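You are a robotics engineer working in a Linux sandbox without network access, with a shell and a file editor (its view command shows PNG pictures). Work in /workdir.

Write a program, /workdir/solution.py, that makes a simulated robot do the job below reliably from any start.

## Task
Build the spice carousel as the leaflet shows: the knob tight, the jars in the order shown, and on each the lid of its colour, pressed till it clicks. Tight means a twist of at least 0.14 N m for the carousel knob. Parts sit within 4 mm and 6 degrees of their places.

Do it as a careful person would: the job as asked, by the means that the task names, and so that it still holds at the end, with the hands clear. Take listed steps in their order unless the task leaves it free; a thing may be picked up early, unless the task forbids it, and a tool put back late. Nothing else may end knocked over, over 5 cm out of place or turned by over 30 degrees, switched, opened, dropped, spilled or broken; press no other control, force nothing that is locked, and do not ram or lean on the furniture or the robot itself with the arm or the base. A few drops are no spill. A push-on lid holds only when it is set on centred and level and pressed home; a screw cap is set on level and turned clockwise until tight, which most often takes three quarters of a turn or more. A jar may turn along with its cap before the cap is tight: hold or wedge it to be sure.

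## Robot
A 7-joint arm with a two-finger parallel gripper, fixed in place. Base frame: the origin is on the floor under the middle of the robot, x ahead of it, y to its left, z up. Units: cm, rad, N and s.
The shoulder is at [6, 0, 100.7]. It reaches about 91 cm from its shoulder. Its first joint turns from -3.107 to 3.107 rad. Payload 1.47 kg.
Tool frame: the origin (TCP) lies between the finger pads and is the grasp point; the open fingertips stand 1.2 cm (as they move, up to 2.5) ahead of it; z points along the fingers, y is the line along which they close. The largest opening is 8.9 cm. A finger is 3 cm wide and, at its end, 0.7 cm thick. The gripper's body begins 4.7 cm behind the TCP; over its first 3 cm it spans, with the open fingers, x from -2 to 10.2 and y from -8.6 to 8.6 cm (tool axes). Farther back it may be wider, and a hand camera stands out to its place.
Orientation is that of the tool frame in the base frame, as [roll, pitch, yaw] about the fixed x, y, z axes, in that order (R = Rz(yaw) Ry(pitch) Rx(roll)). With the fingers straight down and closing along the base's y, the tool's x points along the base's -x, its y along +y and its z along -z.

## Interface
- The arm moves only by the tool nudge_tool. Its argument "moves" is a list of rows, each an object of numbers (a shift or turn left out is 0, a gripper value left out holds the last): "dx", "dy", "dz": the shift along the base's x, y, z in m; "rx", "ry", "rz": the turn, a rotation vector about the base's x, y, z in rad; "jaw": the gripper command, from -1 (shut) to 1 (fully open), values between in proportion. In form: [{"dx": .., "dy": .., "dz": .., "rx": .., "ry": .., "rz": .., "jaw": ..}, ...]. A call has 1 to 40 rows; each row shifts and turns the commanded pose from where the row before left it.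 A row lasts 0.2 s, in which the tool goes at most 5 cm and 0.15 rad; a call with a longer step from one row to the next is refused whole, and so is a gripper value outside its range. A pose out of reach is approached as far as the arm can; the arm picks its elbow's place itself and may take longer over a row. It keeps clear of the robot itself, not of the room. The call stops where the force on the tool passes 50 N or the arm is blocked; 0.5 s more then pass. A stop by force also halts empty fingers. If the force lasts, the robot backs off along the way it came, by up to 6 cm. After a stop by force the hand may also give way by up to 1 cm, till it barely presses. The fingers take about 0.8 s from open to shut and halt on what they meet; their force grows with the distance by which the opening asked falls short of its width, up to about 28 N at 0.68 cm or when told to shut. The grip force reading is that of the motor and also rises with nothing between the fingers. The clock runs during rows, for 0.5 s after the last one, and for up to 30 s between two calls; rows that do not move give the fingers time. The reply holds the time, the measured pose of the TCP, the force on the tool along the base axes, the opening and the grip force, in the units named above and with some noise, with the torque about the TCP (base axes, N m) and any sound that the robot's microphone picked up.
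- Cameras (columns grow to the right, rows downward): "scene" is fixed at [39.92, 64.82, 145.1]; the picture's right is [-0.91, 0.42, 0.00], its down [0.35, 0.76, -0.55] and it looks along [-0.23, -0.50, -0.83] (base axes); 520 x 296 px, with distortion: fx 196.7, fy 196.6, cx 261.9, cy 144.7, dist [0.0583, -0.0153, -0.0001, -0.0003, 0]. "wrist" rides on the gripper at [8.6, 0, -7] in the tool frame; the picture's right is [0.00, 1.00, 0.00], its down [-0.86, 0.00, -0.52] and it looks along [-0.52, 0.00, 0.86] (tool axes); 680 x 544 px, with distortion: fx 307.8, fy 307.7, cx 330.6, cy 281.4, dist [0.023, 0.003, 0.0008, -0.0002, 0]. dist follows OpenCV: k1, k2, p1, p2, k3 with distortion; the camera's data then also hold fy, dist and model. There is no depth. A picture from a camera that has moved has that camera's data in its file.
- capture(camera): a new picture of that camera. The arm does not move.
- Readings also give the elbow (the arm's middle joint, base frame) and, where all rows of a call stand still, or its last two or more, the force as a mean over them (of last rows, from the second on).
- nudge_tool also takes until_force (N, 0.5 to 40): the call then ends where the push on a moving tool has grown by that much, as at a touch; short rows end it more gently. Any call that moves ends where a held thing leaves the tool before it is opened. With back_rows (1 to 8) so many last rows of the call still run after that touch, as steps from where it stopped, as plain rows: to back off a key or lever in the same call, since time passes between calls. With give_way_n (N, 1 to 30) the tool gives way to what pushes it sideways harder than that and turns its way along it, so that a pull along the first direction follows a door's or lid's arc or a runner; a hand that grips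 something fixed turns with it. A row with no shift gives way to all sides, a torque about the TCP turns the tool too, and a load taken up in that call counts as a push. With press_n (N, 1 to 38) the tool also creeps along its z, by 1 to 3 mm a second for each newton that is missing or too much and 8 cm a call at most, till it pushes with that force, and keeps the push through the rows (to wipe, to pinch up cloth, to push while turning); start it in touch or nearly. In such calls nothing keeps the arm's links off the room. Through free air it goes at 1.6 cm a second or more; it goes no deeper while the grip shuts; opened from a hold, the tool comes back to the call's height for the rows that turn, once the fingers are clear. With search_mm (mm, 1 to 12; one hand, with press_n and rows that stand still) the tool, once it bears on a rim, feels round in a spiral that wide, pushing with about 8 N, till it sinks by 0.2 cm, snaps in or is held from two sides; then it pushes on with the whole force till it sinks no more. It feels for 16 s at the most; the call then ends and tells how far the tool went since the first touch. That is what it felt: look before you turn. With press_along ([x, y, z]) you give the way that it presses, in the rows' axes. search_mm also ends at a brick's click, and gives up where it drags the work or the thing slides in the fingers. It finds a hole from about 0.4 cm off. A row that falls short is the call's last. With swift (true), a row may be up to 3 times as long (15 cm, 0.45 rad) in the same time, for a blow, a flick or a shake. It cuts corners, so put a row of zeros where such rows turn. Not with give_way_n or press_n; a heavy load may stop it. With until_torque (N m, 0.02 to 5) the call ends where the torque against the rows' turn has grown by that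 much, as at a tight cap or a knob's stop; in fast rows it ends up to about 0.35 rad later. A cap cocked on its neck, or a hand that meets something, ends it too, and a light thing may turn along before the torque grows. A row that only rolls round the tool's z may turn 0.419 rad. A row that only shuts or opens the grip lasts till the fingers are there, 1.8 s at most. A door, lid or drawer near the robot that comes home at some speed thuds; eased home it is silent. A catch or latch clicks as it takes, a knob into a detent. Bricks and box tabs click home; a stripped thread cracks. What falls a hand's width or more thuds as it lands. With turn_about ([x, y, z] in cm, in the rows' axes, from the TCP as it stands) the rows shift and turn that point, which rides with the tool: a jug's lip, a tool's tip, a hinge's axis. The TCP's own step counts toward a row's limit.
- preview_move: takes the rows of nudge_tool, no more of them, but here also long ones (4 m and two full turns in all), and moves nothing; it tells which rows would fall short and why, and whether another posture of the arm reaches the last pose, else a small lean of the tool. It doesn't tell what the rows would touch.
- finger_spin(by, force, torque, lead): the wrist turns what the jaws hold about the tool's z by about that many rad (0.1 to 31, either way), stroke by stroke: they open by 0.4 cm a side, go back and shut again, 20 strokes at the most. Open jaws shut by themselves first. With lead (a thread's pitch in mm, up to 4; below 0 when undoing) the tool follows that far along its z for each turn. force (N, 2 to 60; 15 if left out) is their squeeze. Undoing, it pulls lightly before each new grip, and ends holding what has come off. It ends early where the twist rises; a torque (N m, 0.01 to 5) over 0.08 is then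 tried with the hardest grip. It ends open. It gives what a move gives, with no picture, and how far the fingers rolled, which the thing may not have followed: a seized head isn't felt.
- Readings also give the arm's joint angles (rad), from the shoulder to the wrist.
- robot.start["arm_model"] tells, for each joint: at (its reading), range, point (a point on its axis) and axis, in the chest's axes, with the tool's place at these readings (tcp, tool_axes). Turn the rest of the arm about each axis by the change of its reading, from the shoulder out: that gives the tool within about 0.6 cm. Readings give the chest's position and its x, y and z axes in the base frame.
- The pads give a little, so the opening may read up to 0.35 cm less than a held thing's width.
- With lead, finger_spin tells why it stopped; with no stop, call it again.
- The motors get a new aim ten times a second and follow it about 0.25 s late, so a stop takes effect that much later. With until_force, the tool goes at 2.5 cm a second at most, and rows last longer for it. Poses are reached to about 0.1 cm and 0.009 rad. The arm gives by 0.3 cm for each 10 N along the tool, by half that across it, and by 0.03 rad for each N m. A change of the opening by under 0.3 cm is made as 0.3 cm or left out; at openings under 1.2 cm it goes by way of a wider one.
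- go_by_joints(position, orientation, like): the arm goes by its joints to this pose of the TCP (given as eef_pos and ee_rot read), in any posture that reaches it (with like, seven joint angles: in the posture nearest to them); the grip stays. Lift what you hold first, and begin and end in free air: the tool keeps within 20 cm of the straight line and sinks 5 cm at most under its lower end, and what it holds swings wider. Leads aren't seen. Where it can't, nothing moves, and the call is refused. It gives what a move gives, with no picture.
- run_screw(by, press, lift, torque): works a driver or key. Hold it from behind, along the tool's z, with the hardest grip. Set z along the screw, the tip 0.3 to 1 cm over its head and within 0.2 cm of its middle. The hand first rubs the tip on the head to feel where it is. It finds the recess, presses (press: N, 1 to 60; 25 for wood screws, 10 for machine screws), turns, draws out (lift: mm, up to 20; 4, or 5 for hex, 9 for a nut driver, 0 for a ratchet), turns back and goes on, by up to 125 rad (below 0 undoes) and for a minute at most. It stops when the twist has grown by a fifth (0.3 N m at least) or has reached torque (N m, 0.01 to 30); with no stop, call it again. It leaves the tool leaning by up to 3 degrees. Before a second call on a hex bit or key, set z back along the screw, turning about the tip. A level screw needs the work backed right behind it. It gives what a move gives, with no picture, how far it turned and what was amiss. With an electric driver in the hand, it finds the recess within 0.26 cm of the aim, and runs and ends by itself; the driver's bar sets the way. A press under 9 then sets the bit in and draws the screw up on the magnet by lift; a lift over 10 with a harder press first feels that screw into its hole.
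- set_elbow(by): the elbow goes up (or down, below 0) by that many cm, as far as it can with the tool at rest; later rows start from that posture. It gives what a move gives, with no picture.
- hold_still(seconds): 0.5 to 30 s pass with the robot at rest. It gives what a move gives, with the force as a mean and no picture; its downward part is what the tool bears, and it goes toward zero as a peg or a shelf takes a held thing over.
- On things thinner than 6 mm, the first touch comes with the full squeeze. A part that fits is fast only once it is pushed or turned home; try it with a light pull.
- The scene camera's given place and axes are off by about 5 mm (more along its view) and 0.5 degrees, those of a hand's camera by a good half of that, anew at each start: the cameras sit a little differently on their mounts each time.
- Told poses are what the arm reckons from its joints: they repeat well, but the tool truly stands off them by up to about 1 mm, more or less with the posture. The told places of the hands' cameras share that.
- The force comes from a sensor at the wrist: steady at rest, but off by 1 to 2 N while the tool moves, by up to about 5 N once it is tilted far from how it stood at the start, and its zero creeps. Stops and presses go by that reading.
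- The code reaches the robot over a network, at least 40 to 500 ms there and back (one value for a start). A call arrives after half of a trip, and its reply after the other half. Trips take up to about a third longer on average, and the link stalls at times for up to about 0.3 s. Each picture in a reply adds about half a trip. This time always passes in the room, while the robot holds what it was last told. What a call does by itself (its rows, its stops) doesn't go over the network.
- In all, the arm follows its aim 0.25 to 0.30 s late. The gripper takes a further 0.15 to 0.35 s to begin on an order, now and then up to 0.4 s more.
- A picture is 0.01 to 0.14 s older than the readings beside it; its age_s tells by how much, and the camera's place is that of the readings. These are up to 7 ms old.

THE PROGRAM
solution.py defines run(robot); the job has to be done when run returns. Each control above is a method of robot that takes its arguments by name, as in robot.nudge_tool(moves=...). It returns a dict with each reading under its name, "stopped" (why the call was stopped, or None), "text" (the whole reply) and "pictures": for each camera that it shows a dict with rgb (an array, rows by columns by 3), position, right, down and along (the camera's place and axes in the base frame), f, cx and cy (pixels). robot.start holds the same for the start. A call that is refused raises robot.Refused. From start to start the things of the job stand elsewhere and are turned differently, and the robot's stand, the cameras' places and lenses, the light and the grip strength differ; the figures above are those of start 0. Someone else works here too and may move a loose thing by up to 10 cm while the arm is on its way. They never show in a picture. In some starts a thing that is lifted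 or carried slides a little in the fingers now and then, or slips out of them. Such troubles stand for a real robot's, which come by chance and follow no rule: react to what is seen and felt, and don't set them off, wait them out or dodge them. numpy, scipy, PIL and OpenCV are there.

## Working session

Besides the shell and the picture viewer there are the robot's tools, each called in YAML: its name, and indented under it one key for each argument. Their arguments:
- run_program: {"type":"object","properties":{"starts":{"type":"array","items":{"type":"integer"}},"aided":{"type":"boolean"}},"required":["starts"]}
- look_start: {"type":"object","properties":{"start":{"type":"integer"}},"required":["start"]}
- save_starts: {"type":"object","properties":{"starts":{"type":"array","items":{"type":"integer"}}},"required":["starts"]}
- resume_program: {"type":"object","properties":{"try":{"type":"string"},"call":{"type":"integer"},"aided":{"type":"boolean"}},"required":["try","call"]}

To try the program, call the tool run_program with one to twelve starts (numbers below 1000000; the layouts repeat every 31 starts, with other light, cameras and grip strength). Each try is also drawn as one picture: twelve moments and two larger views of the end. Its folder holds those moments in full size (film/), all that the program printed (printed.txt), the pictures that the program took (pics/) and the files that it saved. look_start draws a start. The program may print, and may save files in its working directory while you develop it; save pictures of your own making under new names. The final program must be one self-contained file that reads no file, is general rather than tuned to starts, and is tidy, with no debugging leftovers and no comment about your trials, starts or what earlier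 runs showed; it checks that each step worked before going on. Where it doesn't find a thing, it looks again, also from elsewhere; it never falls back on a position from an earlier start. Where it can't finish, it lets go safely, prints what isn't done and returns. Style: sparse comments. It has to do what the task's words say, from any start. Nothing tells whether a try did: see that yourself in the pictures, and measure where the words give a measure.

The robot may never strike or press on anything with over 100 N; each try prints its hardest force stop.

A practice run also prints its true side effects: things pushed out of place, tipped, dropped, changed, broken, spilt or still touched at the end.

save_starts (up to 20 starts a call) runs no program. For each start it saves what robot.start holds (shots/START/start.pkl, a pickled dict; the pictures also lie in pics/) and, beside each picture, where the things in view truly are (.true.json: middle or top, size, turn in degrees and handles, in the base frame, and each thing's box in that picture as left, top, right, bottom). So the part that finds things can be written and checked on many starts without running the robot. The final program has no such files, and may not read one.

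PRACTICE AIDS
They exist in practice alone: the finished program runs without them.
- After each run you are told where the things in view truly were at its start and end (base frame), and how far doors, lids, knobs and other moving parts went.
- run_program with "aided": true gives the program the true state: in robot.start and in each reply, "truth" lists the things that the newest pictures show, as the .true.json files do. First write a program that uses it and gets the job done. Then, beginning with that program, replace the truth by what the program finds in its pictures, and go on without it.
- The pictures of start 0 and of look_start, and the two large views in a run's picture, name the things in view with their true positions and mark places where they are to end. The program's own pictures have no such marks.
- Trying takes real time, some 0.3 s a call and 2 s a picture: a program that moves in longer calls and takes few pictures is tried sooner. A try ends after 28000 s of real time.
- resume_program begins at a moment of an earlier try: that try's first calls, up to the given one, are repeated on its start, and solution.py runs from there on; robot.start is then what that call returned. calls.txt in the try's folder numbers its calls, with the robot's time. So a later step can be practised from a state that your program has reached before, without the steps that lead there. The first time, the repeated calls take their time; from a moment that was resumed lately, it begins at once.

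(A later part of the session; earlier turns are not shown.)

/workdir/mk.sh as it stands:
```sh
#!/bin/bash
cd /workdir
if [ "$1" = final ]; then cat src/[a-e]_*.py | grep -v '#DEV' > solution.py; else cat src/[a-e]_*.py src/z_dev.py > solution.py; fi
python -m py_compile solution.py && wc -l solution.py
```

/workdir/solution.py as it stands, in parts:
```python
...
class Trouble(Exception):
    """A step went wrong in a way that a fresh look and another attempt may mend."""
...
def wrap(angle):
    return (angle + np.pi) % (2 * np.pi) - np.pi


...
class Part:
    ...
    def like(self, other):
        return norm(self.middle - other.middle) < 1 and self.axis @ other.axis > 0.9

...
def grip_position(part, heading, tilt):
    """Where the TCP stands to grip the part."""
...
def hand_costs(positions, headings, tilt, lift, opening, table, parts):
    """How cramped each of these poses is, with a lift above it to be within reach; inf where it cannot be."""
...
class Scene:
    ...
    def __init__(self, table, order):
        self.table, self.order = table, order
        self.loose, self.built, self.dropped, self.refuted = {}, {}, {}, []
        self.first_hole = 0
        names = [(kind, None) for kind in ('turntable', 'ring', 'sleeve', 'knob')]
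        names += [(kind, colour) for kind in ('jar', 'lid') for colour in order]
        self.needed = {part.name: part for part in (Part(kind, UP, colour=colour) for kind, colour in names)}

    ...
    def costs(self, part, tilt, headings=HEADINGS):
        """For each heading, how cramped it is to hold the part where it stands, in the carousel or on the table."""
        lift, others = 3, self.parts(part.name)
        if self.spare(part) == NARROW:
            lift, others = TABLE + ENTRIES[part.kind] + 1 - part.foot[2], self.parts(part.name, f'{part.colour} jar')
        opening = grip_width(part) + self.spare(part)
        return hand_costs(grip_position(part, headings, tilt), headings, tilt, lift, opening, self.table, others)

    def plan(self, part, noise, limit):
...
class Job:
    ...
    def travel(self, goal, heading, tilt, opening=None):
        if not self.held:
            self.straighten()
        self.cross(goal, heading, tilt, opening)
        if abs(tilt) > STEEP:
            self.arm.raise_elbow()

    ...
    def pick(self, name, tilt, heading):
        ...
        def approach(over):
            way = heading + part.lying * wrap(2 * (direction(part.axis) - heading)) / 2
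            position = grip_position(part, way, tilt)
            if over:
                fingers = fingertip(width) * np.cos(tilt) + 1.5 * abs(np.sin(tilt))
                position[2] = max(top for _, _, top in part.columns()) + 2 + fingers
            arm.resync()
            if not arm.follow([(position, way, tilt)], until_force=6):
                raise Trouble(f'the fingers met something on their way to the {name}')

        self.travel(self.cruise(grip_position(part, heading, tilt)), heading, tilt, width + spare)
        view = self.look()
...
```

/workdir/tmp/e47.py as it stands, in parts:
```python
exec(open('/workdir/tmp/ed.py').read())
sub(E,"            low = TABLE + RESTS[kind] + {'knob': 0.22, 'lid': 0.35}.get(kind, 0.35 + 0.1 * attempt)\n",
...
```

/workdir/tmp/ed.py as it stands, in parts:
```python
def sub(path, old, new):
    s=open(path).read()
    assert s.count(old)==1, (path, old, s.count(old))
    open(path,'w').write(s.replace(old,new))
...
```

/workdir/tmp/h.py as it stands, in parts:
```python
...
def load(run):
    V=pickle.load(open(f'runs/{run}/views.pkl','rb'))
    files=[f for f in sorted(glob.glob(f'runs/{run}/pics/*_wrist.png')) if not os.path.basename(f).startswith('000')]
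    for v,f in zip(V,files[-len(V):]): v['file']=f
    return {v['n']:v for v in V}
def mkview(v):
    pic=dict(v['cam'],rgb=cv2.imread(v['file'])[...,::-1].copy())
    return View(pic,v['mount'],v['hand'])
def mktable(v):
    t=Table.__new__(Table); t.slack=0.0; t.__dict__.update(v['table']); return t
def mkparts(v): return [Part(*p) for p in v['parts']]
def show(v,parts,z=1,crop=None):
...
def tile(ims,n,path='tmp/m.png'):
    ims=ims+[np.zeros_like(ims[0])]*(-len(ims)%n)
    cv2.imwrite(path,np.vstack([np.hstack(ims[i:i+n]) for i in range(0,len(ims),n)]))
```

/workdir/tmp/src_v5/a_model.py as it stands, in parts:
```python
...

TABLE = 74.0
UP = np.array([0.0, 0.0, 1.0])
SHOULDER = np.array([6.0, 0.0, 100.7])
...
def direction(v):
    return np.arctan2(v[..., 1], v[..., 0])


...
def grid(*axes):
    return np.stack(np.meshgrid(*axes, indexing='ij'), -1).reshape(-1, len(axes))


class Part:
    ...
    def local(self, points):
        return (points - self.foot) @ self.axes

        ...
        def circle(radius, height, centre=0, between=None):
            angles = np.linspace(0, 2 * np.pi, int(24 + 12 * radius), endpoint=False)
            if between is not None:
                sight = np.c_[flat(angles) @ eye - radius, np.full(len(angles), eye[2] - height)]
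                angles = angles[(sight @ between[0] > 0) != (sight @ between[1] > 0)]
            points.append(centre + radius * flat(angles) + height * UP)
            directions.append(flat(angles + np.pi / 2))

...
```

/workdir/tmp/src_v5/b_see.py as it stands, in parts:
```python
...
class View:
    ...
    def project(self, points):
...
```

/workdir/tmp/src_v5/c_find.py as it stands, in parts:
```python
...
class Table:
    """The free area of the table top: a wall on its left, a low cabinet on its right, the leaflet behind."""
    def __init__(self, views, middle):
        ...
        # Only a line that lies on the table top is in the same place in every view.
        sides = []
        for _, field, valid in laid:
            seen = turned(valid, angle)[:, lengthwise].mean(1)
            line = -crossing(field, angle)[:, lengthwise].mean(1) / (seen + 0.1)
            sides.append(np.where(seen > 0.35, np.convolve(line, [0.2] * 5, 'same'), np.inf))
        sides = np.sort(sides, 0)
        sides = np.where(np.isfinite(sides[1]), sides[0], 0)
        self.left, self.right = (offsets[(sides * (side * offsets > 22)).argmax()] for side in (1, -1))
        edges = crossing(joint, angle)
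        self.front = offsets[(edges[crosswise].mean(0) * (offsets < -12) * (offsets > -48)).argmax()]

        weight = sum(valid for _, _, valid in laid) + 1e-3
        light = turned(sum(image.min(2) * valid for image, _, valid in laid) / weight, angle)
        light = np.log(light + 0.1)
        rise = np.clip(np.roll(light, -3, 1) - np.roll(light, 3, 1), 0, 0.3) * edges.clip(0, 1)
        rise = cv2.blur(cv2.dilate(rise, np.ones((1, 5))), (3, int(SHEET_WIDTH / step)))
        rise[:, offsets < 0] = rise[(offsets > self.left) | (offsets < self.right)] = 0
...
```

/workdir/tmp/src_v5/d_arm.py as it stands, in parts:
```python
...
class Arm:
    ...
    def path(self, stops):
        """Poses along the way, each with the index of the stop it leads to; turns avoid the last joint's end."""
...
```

View /workdir/runs/036_start133/film.png

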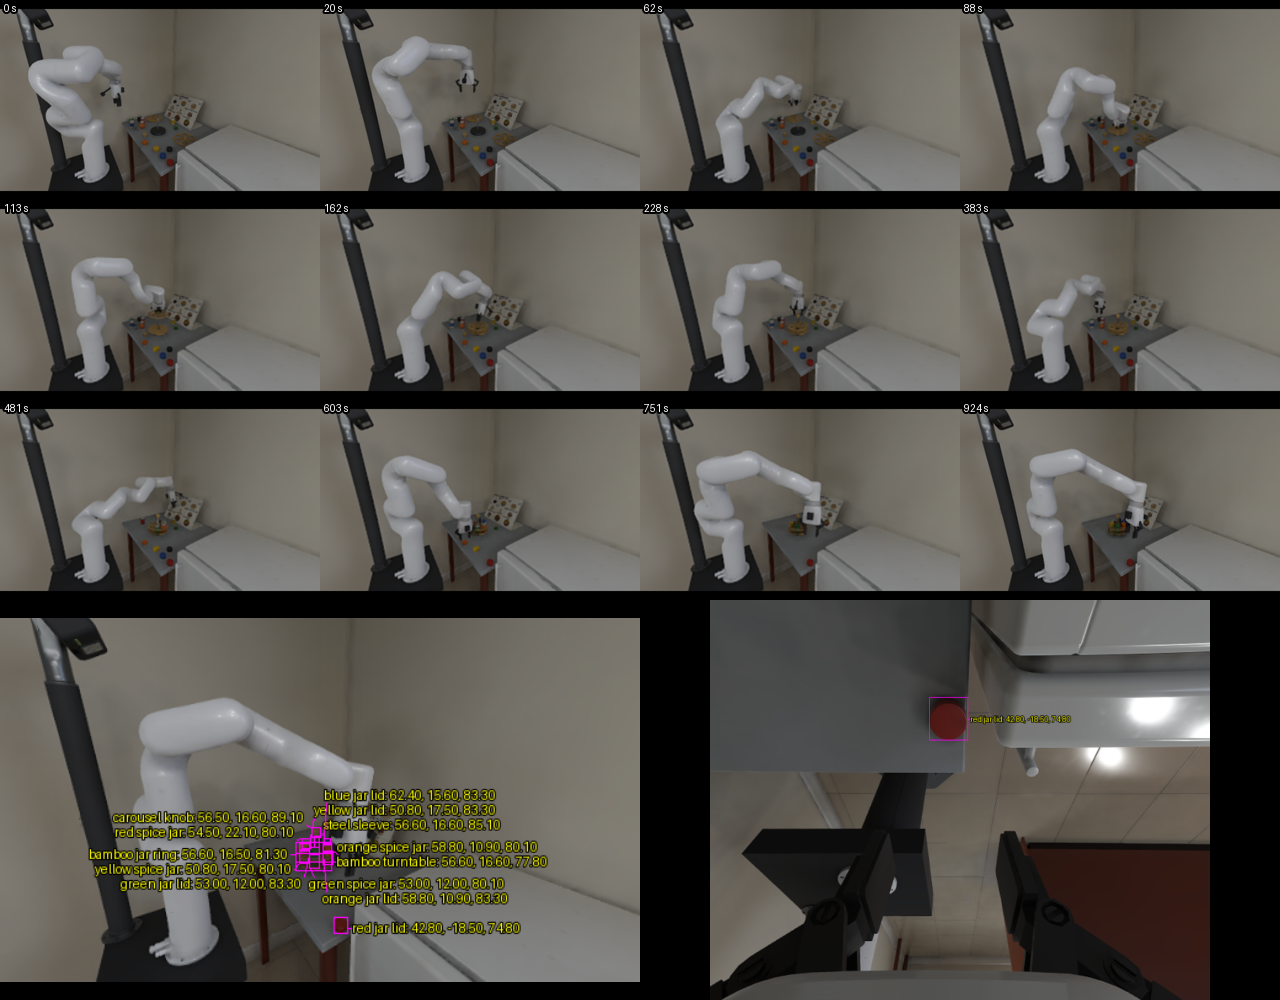

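```bash
cd /workdir; cat > tmp/t40.py <<'E'
exec(open('tmp/h.py').read())
ims=[]
for run,ns in (('036_start133',[258,282]),('036_start131',[223,225])):
    V=load(run)
    for n in ns:
        v=mkview(V[n]); t=mktable(V[n])
        print(run,n,t.origin,direction(t.axes[:,0]),t.left,t.right,t.front,t.back,[ (p.name,t.local(p.foot)) for p in mkparts(V[n]) if p.foot[1]<-10], V[n]['hand'][0], t.local(V[n]['hand'][0]))
        im=show(v,[p for p in mkparts(V[n]) if p.foot[2]<75])
        for h,c in ((0,(0,0,255)),):
            pts=t.origin+np.array([[a,t.right,h] for a in np.arange(-45,30,1.)])@t.axes.T
            for u in v.project(pts): cv2.circle(im,tuple(np.clip(u,-999,2000).astype(int)),1,c,-1)
        ims.append(im)
tile(ims,2)
E
python tmp/t40.py
```

```text
036_start133 258 [67.05 17.98 74.  ] -0.0016603674639959485 37.4 -56.6 -32.0 15.4 [('red lid', array([-24.35, -36.81,   0.  ]))] [ 42.85 -18.65  95.23] [-24.14 -36.67  21.23]
036_start133 282 [67.05 17.98 74.  ] -0.0016603674639959485 37.4 -56.6 -32.0 15.4 [('red lid', array([-24.34, -36.8 ,   0.  ]))] [ 42.74 -18.65  94.14] [-24.25 -36.67  20.14]
036_start131 223 [72.9  19.32 74.  ] 0.001209207950383484 35.0 -57.800000000000004 -32.800000000000004 14.600000000000001 [('yellow lid', array([-13.35, -33.54,   0.  ])), ('blue lid', array([-22.93, -34.51,   0.  ]))] [ 50.06 -15.32  95.39] [-22.88 -34.62  21.39]
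036_start131 225 [72.9  19.32 74.  ] 0.001209207950383484 35.0 -57.800000000000004 -32.800000000000004 14.600000000000001 [('yellow lid', array([-13.35, -33.54,   0.  ])), ('blue lid', array([-22.95, -34.48,   0.  ]))] [ 50.09 -15.25  80.22] [-22.85 -34.55   6.22]
```

View /workdir/tmp/m.png

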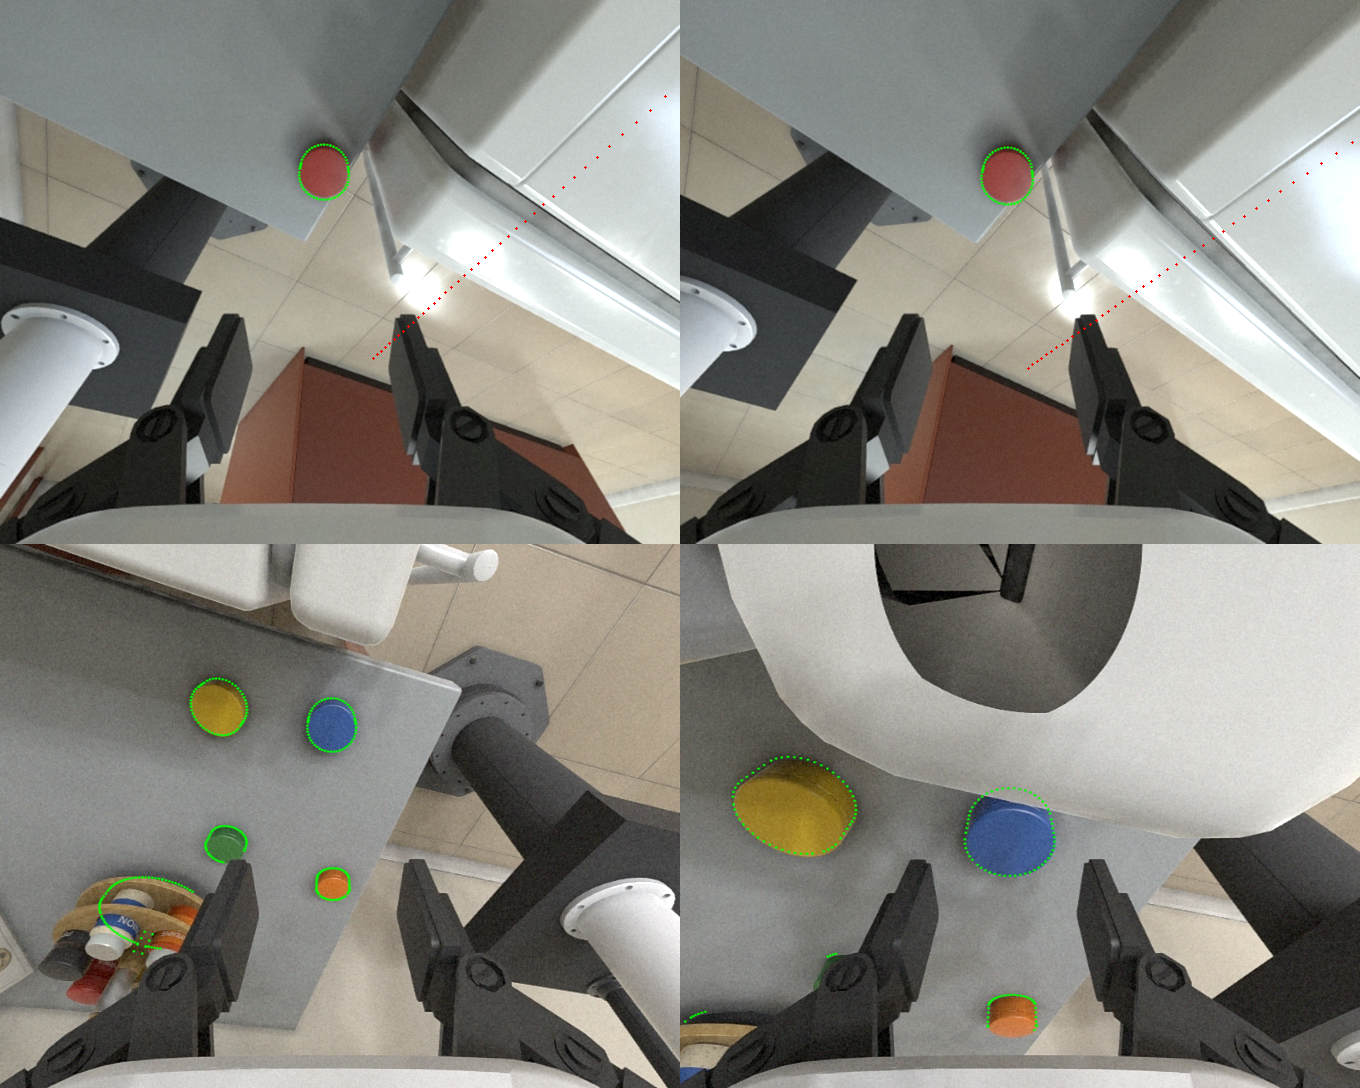

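```bash
cd /workdir; for d in runs/02[5-9]_* runs/03[3-6]_*; do s=${d##*start}; l=$(grep ' mount ' $d/log.txt 2>/dev/null | head -1 | awk '{print $(NF-1), $NF}'); [ -n "$l" ] && echo "$((s%31)) $d $l"; done | sort -n | awk '{a[$1]=a[$1]" | "substr($2,6)" "$3" "$4} END{for(k=0;k<31;k++) print k, a[k]}'
```

```text
0  | 025_start62 75.40 48.00 | 028_start93 75.40 48.00 | 035_start124 75.20 47.80
1  | 025_start63 75.20 48.20 | 028_start94 76.80 48.40 | 035_start125 75.20 48.60
2  | 028_start95 74.80 48.40 | 035_start126 75.20 48.20
3  | 035_start127 74.60 44.80
4  | 028_start97 76.20 48.40 | 035_start128 75.40 48.20
5  | 028_start98 74.80 48.60 | 035_start129 75.40 48.60
6  | 028_start99 75.00 48.20 | 035_start130 74.80 48.00
7  | 028_start100 75.20 47.40 | 036_start131 92.80 47.40
8  | 036_start132 74.60 48.80
9  | 028_start102 76.60 47.40 | 036_start133 94.00 47.40
10  | 028_start103 74.80 47.80 | 036_start134 74.80 47.60
11  | 036_start135 75.00 48.20
12  | 028_start105 75.20 46.60 | 036_start136 76.00 45.20
13  | 028_start106 76.20 48.40 | 036_start137 75.40 48.60
14  | 033_start107 74.80 45.40 | 036_start138 75.20 45.20
15  | 033_start108 76.80 49.20 | 036_start139 75.20 48.80
16  | 033_start109 75.00 48.00 | 036_start140 92.80 47.80
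17  | 033_start110 75.20 44.80 | 036_start141 74.80 44.20
18  | 033_start111 75.60 48.20 | 036_start142 75.40 48.40
19  | 025_start50 75.20 47.80 | 025_start81 75.20 47.80 | 026_start81 75.00 47.80 | 033_start112 75.20 47.80
20  | 025_start51 75.19 48.80 | 025_start82 75.57 48.60 | 033_start113 77.00 48.60
21  | 033_start114 74.80 44.80
22  | 025_start53 74.80 48.80 | 033_start115 75.40 48.80
23  | 033_start116 74.60 45.80
24  | 033_start117 75.20 48.60
25  | 033_start118 74.80 46.20
26  | 035_start119 75.00 43.80
27  | 035_start120 77.60 47.00
28  | 025_start59 75.20 46.40 | 035_start121 75.20 46.60
29  | 025_start60 75.40 44.80 | 035_start122 77.00 44.80
30  | 026_start61 75.20 48.80 | 028_start92 74.80 48.60 | 035_start123 75.60 48.60
```

```bash
cd /workdir; cp -r src tmp/src_v5b; cat tmp/ed.py; cat > tmp/e41.py <<'E'
exec(open('tmp/ed.py').read())
sub(A,"TABLE = 74.0\n","TABLE, TABLE_WIDTH = 74.0, 75.5\n")
sub(C,"""        self.left, self.right = (offsets[(sides * (side * offsets > 22)).argmax()] for side in (1, -1))
""","""        pairs = grid(offsets, offsets)
        possible = (np.abs(pairs[:, 0] - pairs[:, 1] - TABLE_WIDTH) < 2) & (np.abs(pairs).min(1) > 22)
        self.left, self.right = pairs[((grid(sides, sides).clip(0) ** 0.5).sum(1) * possible).argmax()]
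""")
E
python tmp/e41.py
cat > tmp/t41.py <<'E'
exec(open('tmp/h.py').read())
from multiprocessing import Pool
def one(run):
    try: V=load(run)
    except Exception as e: return None
    ns=sorted(V); first=[n for n in ns if V[n]['table']]
    if not first: return None
    ref=V[first[0]]; pre=[n for n in ns if n<first[0]][-4:]
    views=[mkview(dict(V[n],mount=ref['mount'])) for n in pre]
    t=Table(views,ref['table']['origin']); o=ref['table']
    return f"{int(run.split('start')[1])%31:2d} {run} old {o['left']:.1f} {o['right']:.1f} new {t.left:.1f} {t.right:.1f} d {t.left-o['left']:.1f} {t.right-o['right']:.1f} w {t.left-t.right:.1f} y {t.origin[1]+t.left:.1f}"
runs=[os.path.basename(d) for d in sorted(glob.glob('runs/02[5-8]_*')+glob.glob('runs/03[356]_*'))]
with Pool(4) as p:
    for r in sorted(filter(None,p.map(one,runs))): print(r)
E
OMP_NUM_THREADS=1 python tmp/t41.py
```

```text
def sub(path, old, new):
    s=open(path).read()
    assert s.count(old)==1, (path, old, s.count(old))
    open(path,'w').write(s.replace(old,new))
A,B,C,D,E=('/workdir/src/'+n for n in ('a_model.py','b_see.py','c_find.py','d_arm.py','e_job.py'))multiprocessing.pool.RemoteTraceback: 
"""
Traceback (most recent call last):
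  File "/workdir/tmp/t41.py", line 10, in one
    t=Table(views,ref['table']['origin']); o=ref['table']
  File "<string>", line 494, in __init__
  File "<string>", line 490, in straightness
  File "<string>", line 487, in crossing
  File "<string>", line 482, in turned
TypeError: object of type 'int' has no len()
"""

The above exception was the direct cause of the following exception:

Traceback (most recent call last):
  File "/workdir/tmp/t41.py", line 14, in <module>
    for r in sorted(filter(None,p.map(one,runs))): print(r)
                                ~~~~~^^^^^^^^^^
TypeError: object of type 'int' has no len()
```

```bash
cd /workdir; sed -i 's/    views=\[mkview/    if len(pre)<4: return None\n    views=[mkview/' tmp/t41.py; OMP_NUM_THREADS=1 python tmp/t41.py
```

```text
 0 025_start62 old 40.2 -35.2 new 40.2 -35.2 d 0.0 0.0 w 75.4 y 91.7
 0 028_start93 old 40.0 -35.4 new 40.0 -35.4 d 0.0 0.0 w 75.4 y 92.0
 0 035_start124 old 39.4 -35.8 new 39.4 -35.8 d 0.0 0.0 w 75.2 y 91.6
 1 025_start63 old 39.0 -36.2 new 39.0 -36.2 d 0.0 0.0 w 75.2 y 96.6
 1 028_start94 old 39.4 -37.4 new 39.4 -37.4 d 0.0 0.0 w 76.8 y 95.9
 1 035_start125 old 39.4 -35.8 new 39.4 -37.4 d 0.0 -1.6 w 76.8 y 96.3
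 2 028_start95 old 35.4 -39.4 new 35.8 -39.0 d 0.4 0.4 w 74.8 y 97.7
 2 035_start126 old 36.0 -39.2 new 36.0 -39.2 d 0.0 0.0 w 75.2 y 97.6
 3 035_start127 old 32.4 -42.2 new 32.4 -42.2 d 0.0 0.0 w 74.6 y 49.0
 4 028_start97 old 37.0 -39.2 new 37.0 -39.2 d 0.0 0.0 w 76.2 y 85.6
 4 035_start128 old 36.4 -39.0 new 36.4 -38.8 d 0.0 0.2 w 75.2 y 84.8
 5 028_start98 old 34.8 -40.0 new 34.8 -40.0 d 0.0 0.0 w 74.8 y 96.7
 5 035_start129 old 34.2 -41.2 new 34.0 -41.2 d -0.2 0.0 w 75.2 y 97.0
 6 028_start99 old 41.2 -33.8 new 41.0 -33.8 d -0.2 0.0 w 74.8 y 54.5
 6 035_start130 old 41.0 -33.8 new 41.0 -33.8 d 0.0 0.0 w 74.8 y 54.5
 7 028_start100 old 35.4 -39.8 new 35.6 -39.8 d 0.2 0.0 w 75.4 y 54.7
 7 036_start131 old 35.0 -57.8 new 35.0 -39.8 d 0.0 18.0 w 74.8 y 54.3
 8 036_start132 old 38.2 -36.4 new 38.4 -36.4 d 0.2 0.0 w 74.8 y 100.7
 9 028_start102 old 37.0 -39.6 new 36.0 -39.2 d -1.0 0.4 w 75.2 y 54.9
 9 036_start133 old 37.4 -56.6 new 36.4 -40.2 d -1.0 16.4 w 76.6 y 54.4
10 028_start103 old 35.6 -39.2 new 35.6 -39.2 d 0.0 0.0 w 74.8 y 39.2
10 036_start134 old 37.0 -37.8 new 37.0 -37.8 d 0.0 0.0 w 74.8 y 39.2
11 036_start135 old 33.4 -41.6 new 33.6 -41.6 d 0.2 0.0 w 75.2 y 88.5
12 028_start105 old 36.4 -38.8 new 36.4 -38.6 d 0.0 0.2 w 75.0 y 88.6
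12 036_start136 old 37.2 -38.8 new 37.2 -38.6 d 0.0 0.2 w 75.8 y 88.9
13 028_start106 old 41.0 -35.2 new 39.6 -35.2 d -1.4 0.0 w 74.8 y 54.2
13 036_start137 old 38.0 -37.4 new 38.0 -37.4 d 0.0 0.0 w 75.4 y 54.9
14 033_start107 old 37.6 -37.2 new 38.8 -36.6 d 1.2 0.6 w 75.4 y 90.3
14 036_start138 old 37.0 -38.2 new 37.0 -38.2 d 0.0 0.0 w 75.2 y 88.3
15 033_start108 old 38.8 -38.0 new 38.8 -36.4 d 0.0 1.6 w 75.2 y 98.4
15 036_start139 old 38.4 -36.8 new 38.4 -36.8 d 0.0 0.0 w 75.2 y 98.5
16 033_start109 old 33.8 -41.2 new 33.8 -43.0 d 0.0 -1.8 w 76.8 y 96.6
16 036_start140 old 36.6 -56.2 new 36.8 -38.4 d 0.2 17.8 w 75.2 y 97.3
17 033_start110 old 36.8 -38.4 new 36.8 -38.4 d 0.0 0.0 w 75.2 y 97.5
17 036_start141 old 36.8 -38.0 new 36.8 -38.0 d 0.0 0.0 w 74.8 y 96.0
18 033_start111 old 35.8 -39.8 new 35.8 -40.0 d 0.0 -0.2 w 75.8 y 90.2
18 036_start142 old 35.2 -40.2 new 35.2 -40.0 d 0.0 0.2 w 75.2 y 90.1
19 025_start50 old 37.4 -37.8 new 37.4 -37.8 d 0.0 0.0 w 75.2 y 102.0
19 025_start81 old 37.4 -37.8 new 37.4 -37.8 d 0.0 0.0 w 75.2 y 102.2
19 026_start81 old 37.4 -37.6 new 37.4 -37.6 d 0.0 0.0 w 75.0 y 102.2
19 033_start112 old 37.4 -37.8 new 37.4 -37.8 d 0.0 0.0 w 75.2 y 101.7
20 025_start51 old 37.2 -38.0 new 37.2 -38.8 d 0.0 -0.8 w 76.0 y 43.9
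20 025_start82 old 37.6 -38.0 new 37.6 -37.0 d 0.0 1.0 w 74.6 y 44.1
20 033_start113 old 37.8 -39.2 new 37.8 -38.4 d 0.0 0.8 w 76.2 y 45.7
21 033_start114 old 39.0 -35.8 new 39.0 -35.8 d 0.0 0.0 w 74.8 y 44.1
22 025_start53 old 34.8 -40.0 new 34.8 -40.2 d 0.0 -0.2 w 75.0 y 98.2
22 033_start115 old 36.0 -39.4 new 36.0 -39.4 d 0.0 0.0 w 75.4 y 99.2
23 033_start116 old 37.0 -37.6 new 37.0 -37.6 d 0.0 0.0 w 74.6 y 54.3
24 033_start117 old 36.8 -38.4 new 36.8 -38.4 d 0.0 0.0 w 75.2 y 39.5
25 033_start118 old 36.0 -38.8 new 36.0 -38.8 d 0.0 0.0 w 74.8 y 54.4
26 035_start119 old 41.4 -33.6 new 41.6 -33.6 d 0.2 0.0 w 75.2 y 54.4
27 035_start120 old 39.4 -38.2 new 39.4 -38.0 d 0.0 0.2 w 77.4 y 56.0
28 025_start59 old 36.6 -38.6 new 36.6 -38.4 d 0.0 0.2 w 75.0 y 94.8
28 035_start121 old 38.2 -37.0 new 38.2 -37.0 d 0.0 0.0 w 75.2 y 96.2
29 025_start60 old 41.6 -33.8 new 41.6 -33.8 d 0.0 0.0 w 75.4 y 98.3
29 035_start122 old 42.4 -34.6 new 42.4 -34.6 d 0.0 0.0 w 77.0 y 98.6
30 026_start61 old 37.4 -37.8 new 37.4 -37.8 d 0.0 0.0 w 75.2 y 95.7
30 028_start92 old 36.6 -38.2 new 36.6 -38.4 d 0.0 -0.2 w 75.0 y 95.1
30 035_start123 old 37.8 -37.8 new 37.8 -37.6 d 0.0 0.2 w 75.4 y 96.7
```

```bash
cd /workdir; cat > tmp/e42.py <<'E'
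exec(open('tmp/ed.py').read())
sub(A,"74.0, 75.5\n","74.0, 75.0\n")
sub(C,"- TABLE_WIDTH) < 2)","- TABLE_WIDTH) < 0.7)")
sub(E,"""        self.loose, self.built, self.dropped, self.refuted = {}, {}, {}, []
""","""        self.loose, self.built, self.dropped, self.refuted, self.bumps = {}, {}, {}, [], []
""")
sub(E,"""        return hand_costs(grip_position(part, headings, tilt), headings, tilt, lift, opening, self.table, others)
""","""        costs = hand_costs(grip_position(part, headings, tilt), headings, tilt, lift, opening, self.table, others)
        return costs + sum(np.exp(-(wrap(headings - way) / 0.7) ** 2) for bumped, way in self.bumps if part.like(bumped))
""")
sub(E,"""                raise Trouble(f'the fingers met something on their way to the {name}')

        self.travel(""","""                scene.bumps.append((part, way))
                raise Trouble(f'the hand met something on its way to the {name}')

        self.travel(""")
sub(E,"""            raise Trouble(f'the fingers met something on their way to the {name}')
        if part.kind == 'knob':""","""            scene.bumps.append((part, heading))
            raise Trouble(f'the hand met something on its way to the {name}')
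        if part.kind == 'knob':""")
E
python tmp/e42.py; OMP_NUM_THREADS=1 python tmp/t41.py | awk '{print $1,$2,$10,$11,$13,$15}' | column -c 200; ./mk.sh final; awk 'length>120 {print FILENAME": "FNR": "length}' solution.py
```

```text
1769 solution.py
solution.py: 1122: 121bash: column: command not found
```

```bash
cd /workdir; cat > tmp/e43.py <<'E'
exec(open('tmp/ed.py').read())
sub(E,"for bumped, way in self.bumps if part.like(bumped))","for old, way in self.bumps if part.like(old))")
E
python tmp/e43.py; OMP_NUM_THREADS=1 python tmp/t41.py | awk '{printf "%s %s d %s %s y %s | ", $1,substr($2,10),$10,$11,$15; if (NR%4==0) print ""}'; ./mk.sh final; awk 'length>120 {print FILENAME": "FNR": "length}' solution.py; ./mk.sh
```

```text
0 62 d 0.0 0.0 y 91.7 | 0 93 d 0.0 0.0 y 92.0 | 0 124 d 0.0 0.0 y 91.6 | 1 63 d 0.0 0.0 y 96.6 | 
1 94 d 0.0 1.6 y 95.9 | 1 125 d 0.0 0.2 y 96.3 | 2 95 d 0.4 0.4 y 97.7 | 2 126 d 0.0 0.0 y 97.6 | 
3 127 d 0.0 0.0 y 49.0 | 4 97 d -1.2 0.0 y 84.4 | 4 128 d 0.0 0.2 y 84.8 | 5 98 d 0.0 0.0 y 96.7 | 
5 129 d -0.2 0.0 y 97.0 | 6 99 d -0.2 0.0 y 54.5 | 6 130 d 0.0 0.0 y 54.5 | 7 100 d 0.2 0.0 y 54.7 | 
7 131 d 0.0 18.0 y 54.3 | 8 132 d 0.2 0.0 y 100.7 | 9 102 d -1.0 0.4 y 54.9 | 9 133 d -1.0 17.6 y 54.4 | 
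10 103 d 0.0 0.0 y 39.2 | 10 134 d 0.0 0.0 y 39.2 | 11 135 d 0.2 0.0 y 88.5 | 12 105 d 0.0 0.2 y 88.6 | 
12 136 d -0.2 0.2 y 88.7 | 13 106 d -1.4 0.0 y 54.2 | 13 137 d 0.0 0.0 y 54.9 | 14 107 d 1.2 0.6 y 90.3 | 
14 138 d 0.0 0.0 y 88.3 | 15 108 d 0.0 1.6 y 98.4 | 15 139 d 0.0 0.0 y 98.5 | 16 109 d 0.0 0.0 y 96.6 | 
16 140 d 0.2 17.8 y 97.3 | 17 110 d 0.0 0.0 y 97.5 | 17 141 d 0.0 0.0 y 96.0 | 18 111 d -0.2 -0.2 y 90.0 | 
18 142 d 0.0 0.2 y 90.1 | 19 50 d 0.0 0.0 y 102.0 | 19 81 d 0.0 0.0 y 102.2 | 19 81 d 0.0 0.0 y 102.2 | 
19 112 d 0.0 0.0 y 101.7 | 20 51 d 0.0 0.8 y 43.9 | 20 82 d 0.0 1.0 y 44.1 | 20 113 d -1.4 0.8 y 44.2 | 
21 114 d 0.0 0.0 y 44.1 | 22 53 d 0.0 -0.2 y 98.2 | 22 115 d 0.0 0.0 y 99.2 | 23 116 d 0.0 0.0 y 54.3 | 
24 117 d 0.0 0.0 y 39.5 | 25 118 d 0.0 0.0 y 54.4 | 26 119 d 0.2 0.0 y 54.4 | 27 120 d -1.6 0.4 y 54.4 | 
28 59 d 0.0 0.2 y 94.8 | 28 121 d 0.0 0.0 y 96.2 | 29 60 d 0.0 0.0 y 98.3 | 29 122 d 0.0 1.6 y 98.6 | 
30 61 d 0.0 0.0 y 95.7 | 30 92 d 0.0 -0.2 y 95.1 | 30 123 d 0.0 0.2 y 96.7 | 1769 solution.py
1827 solution.py
```

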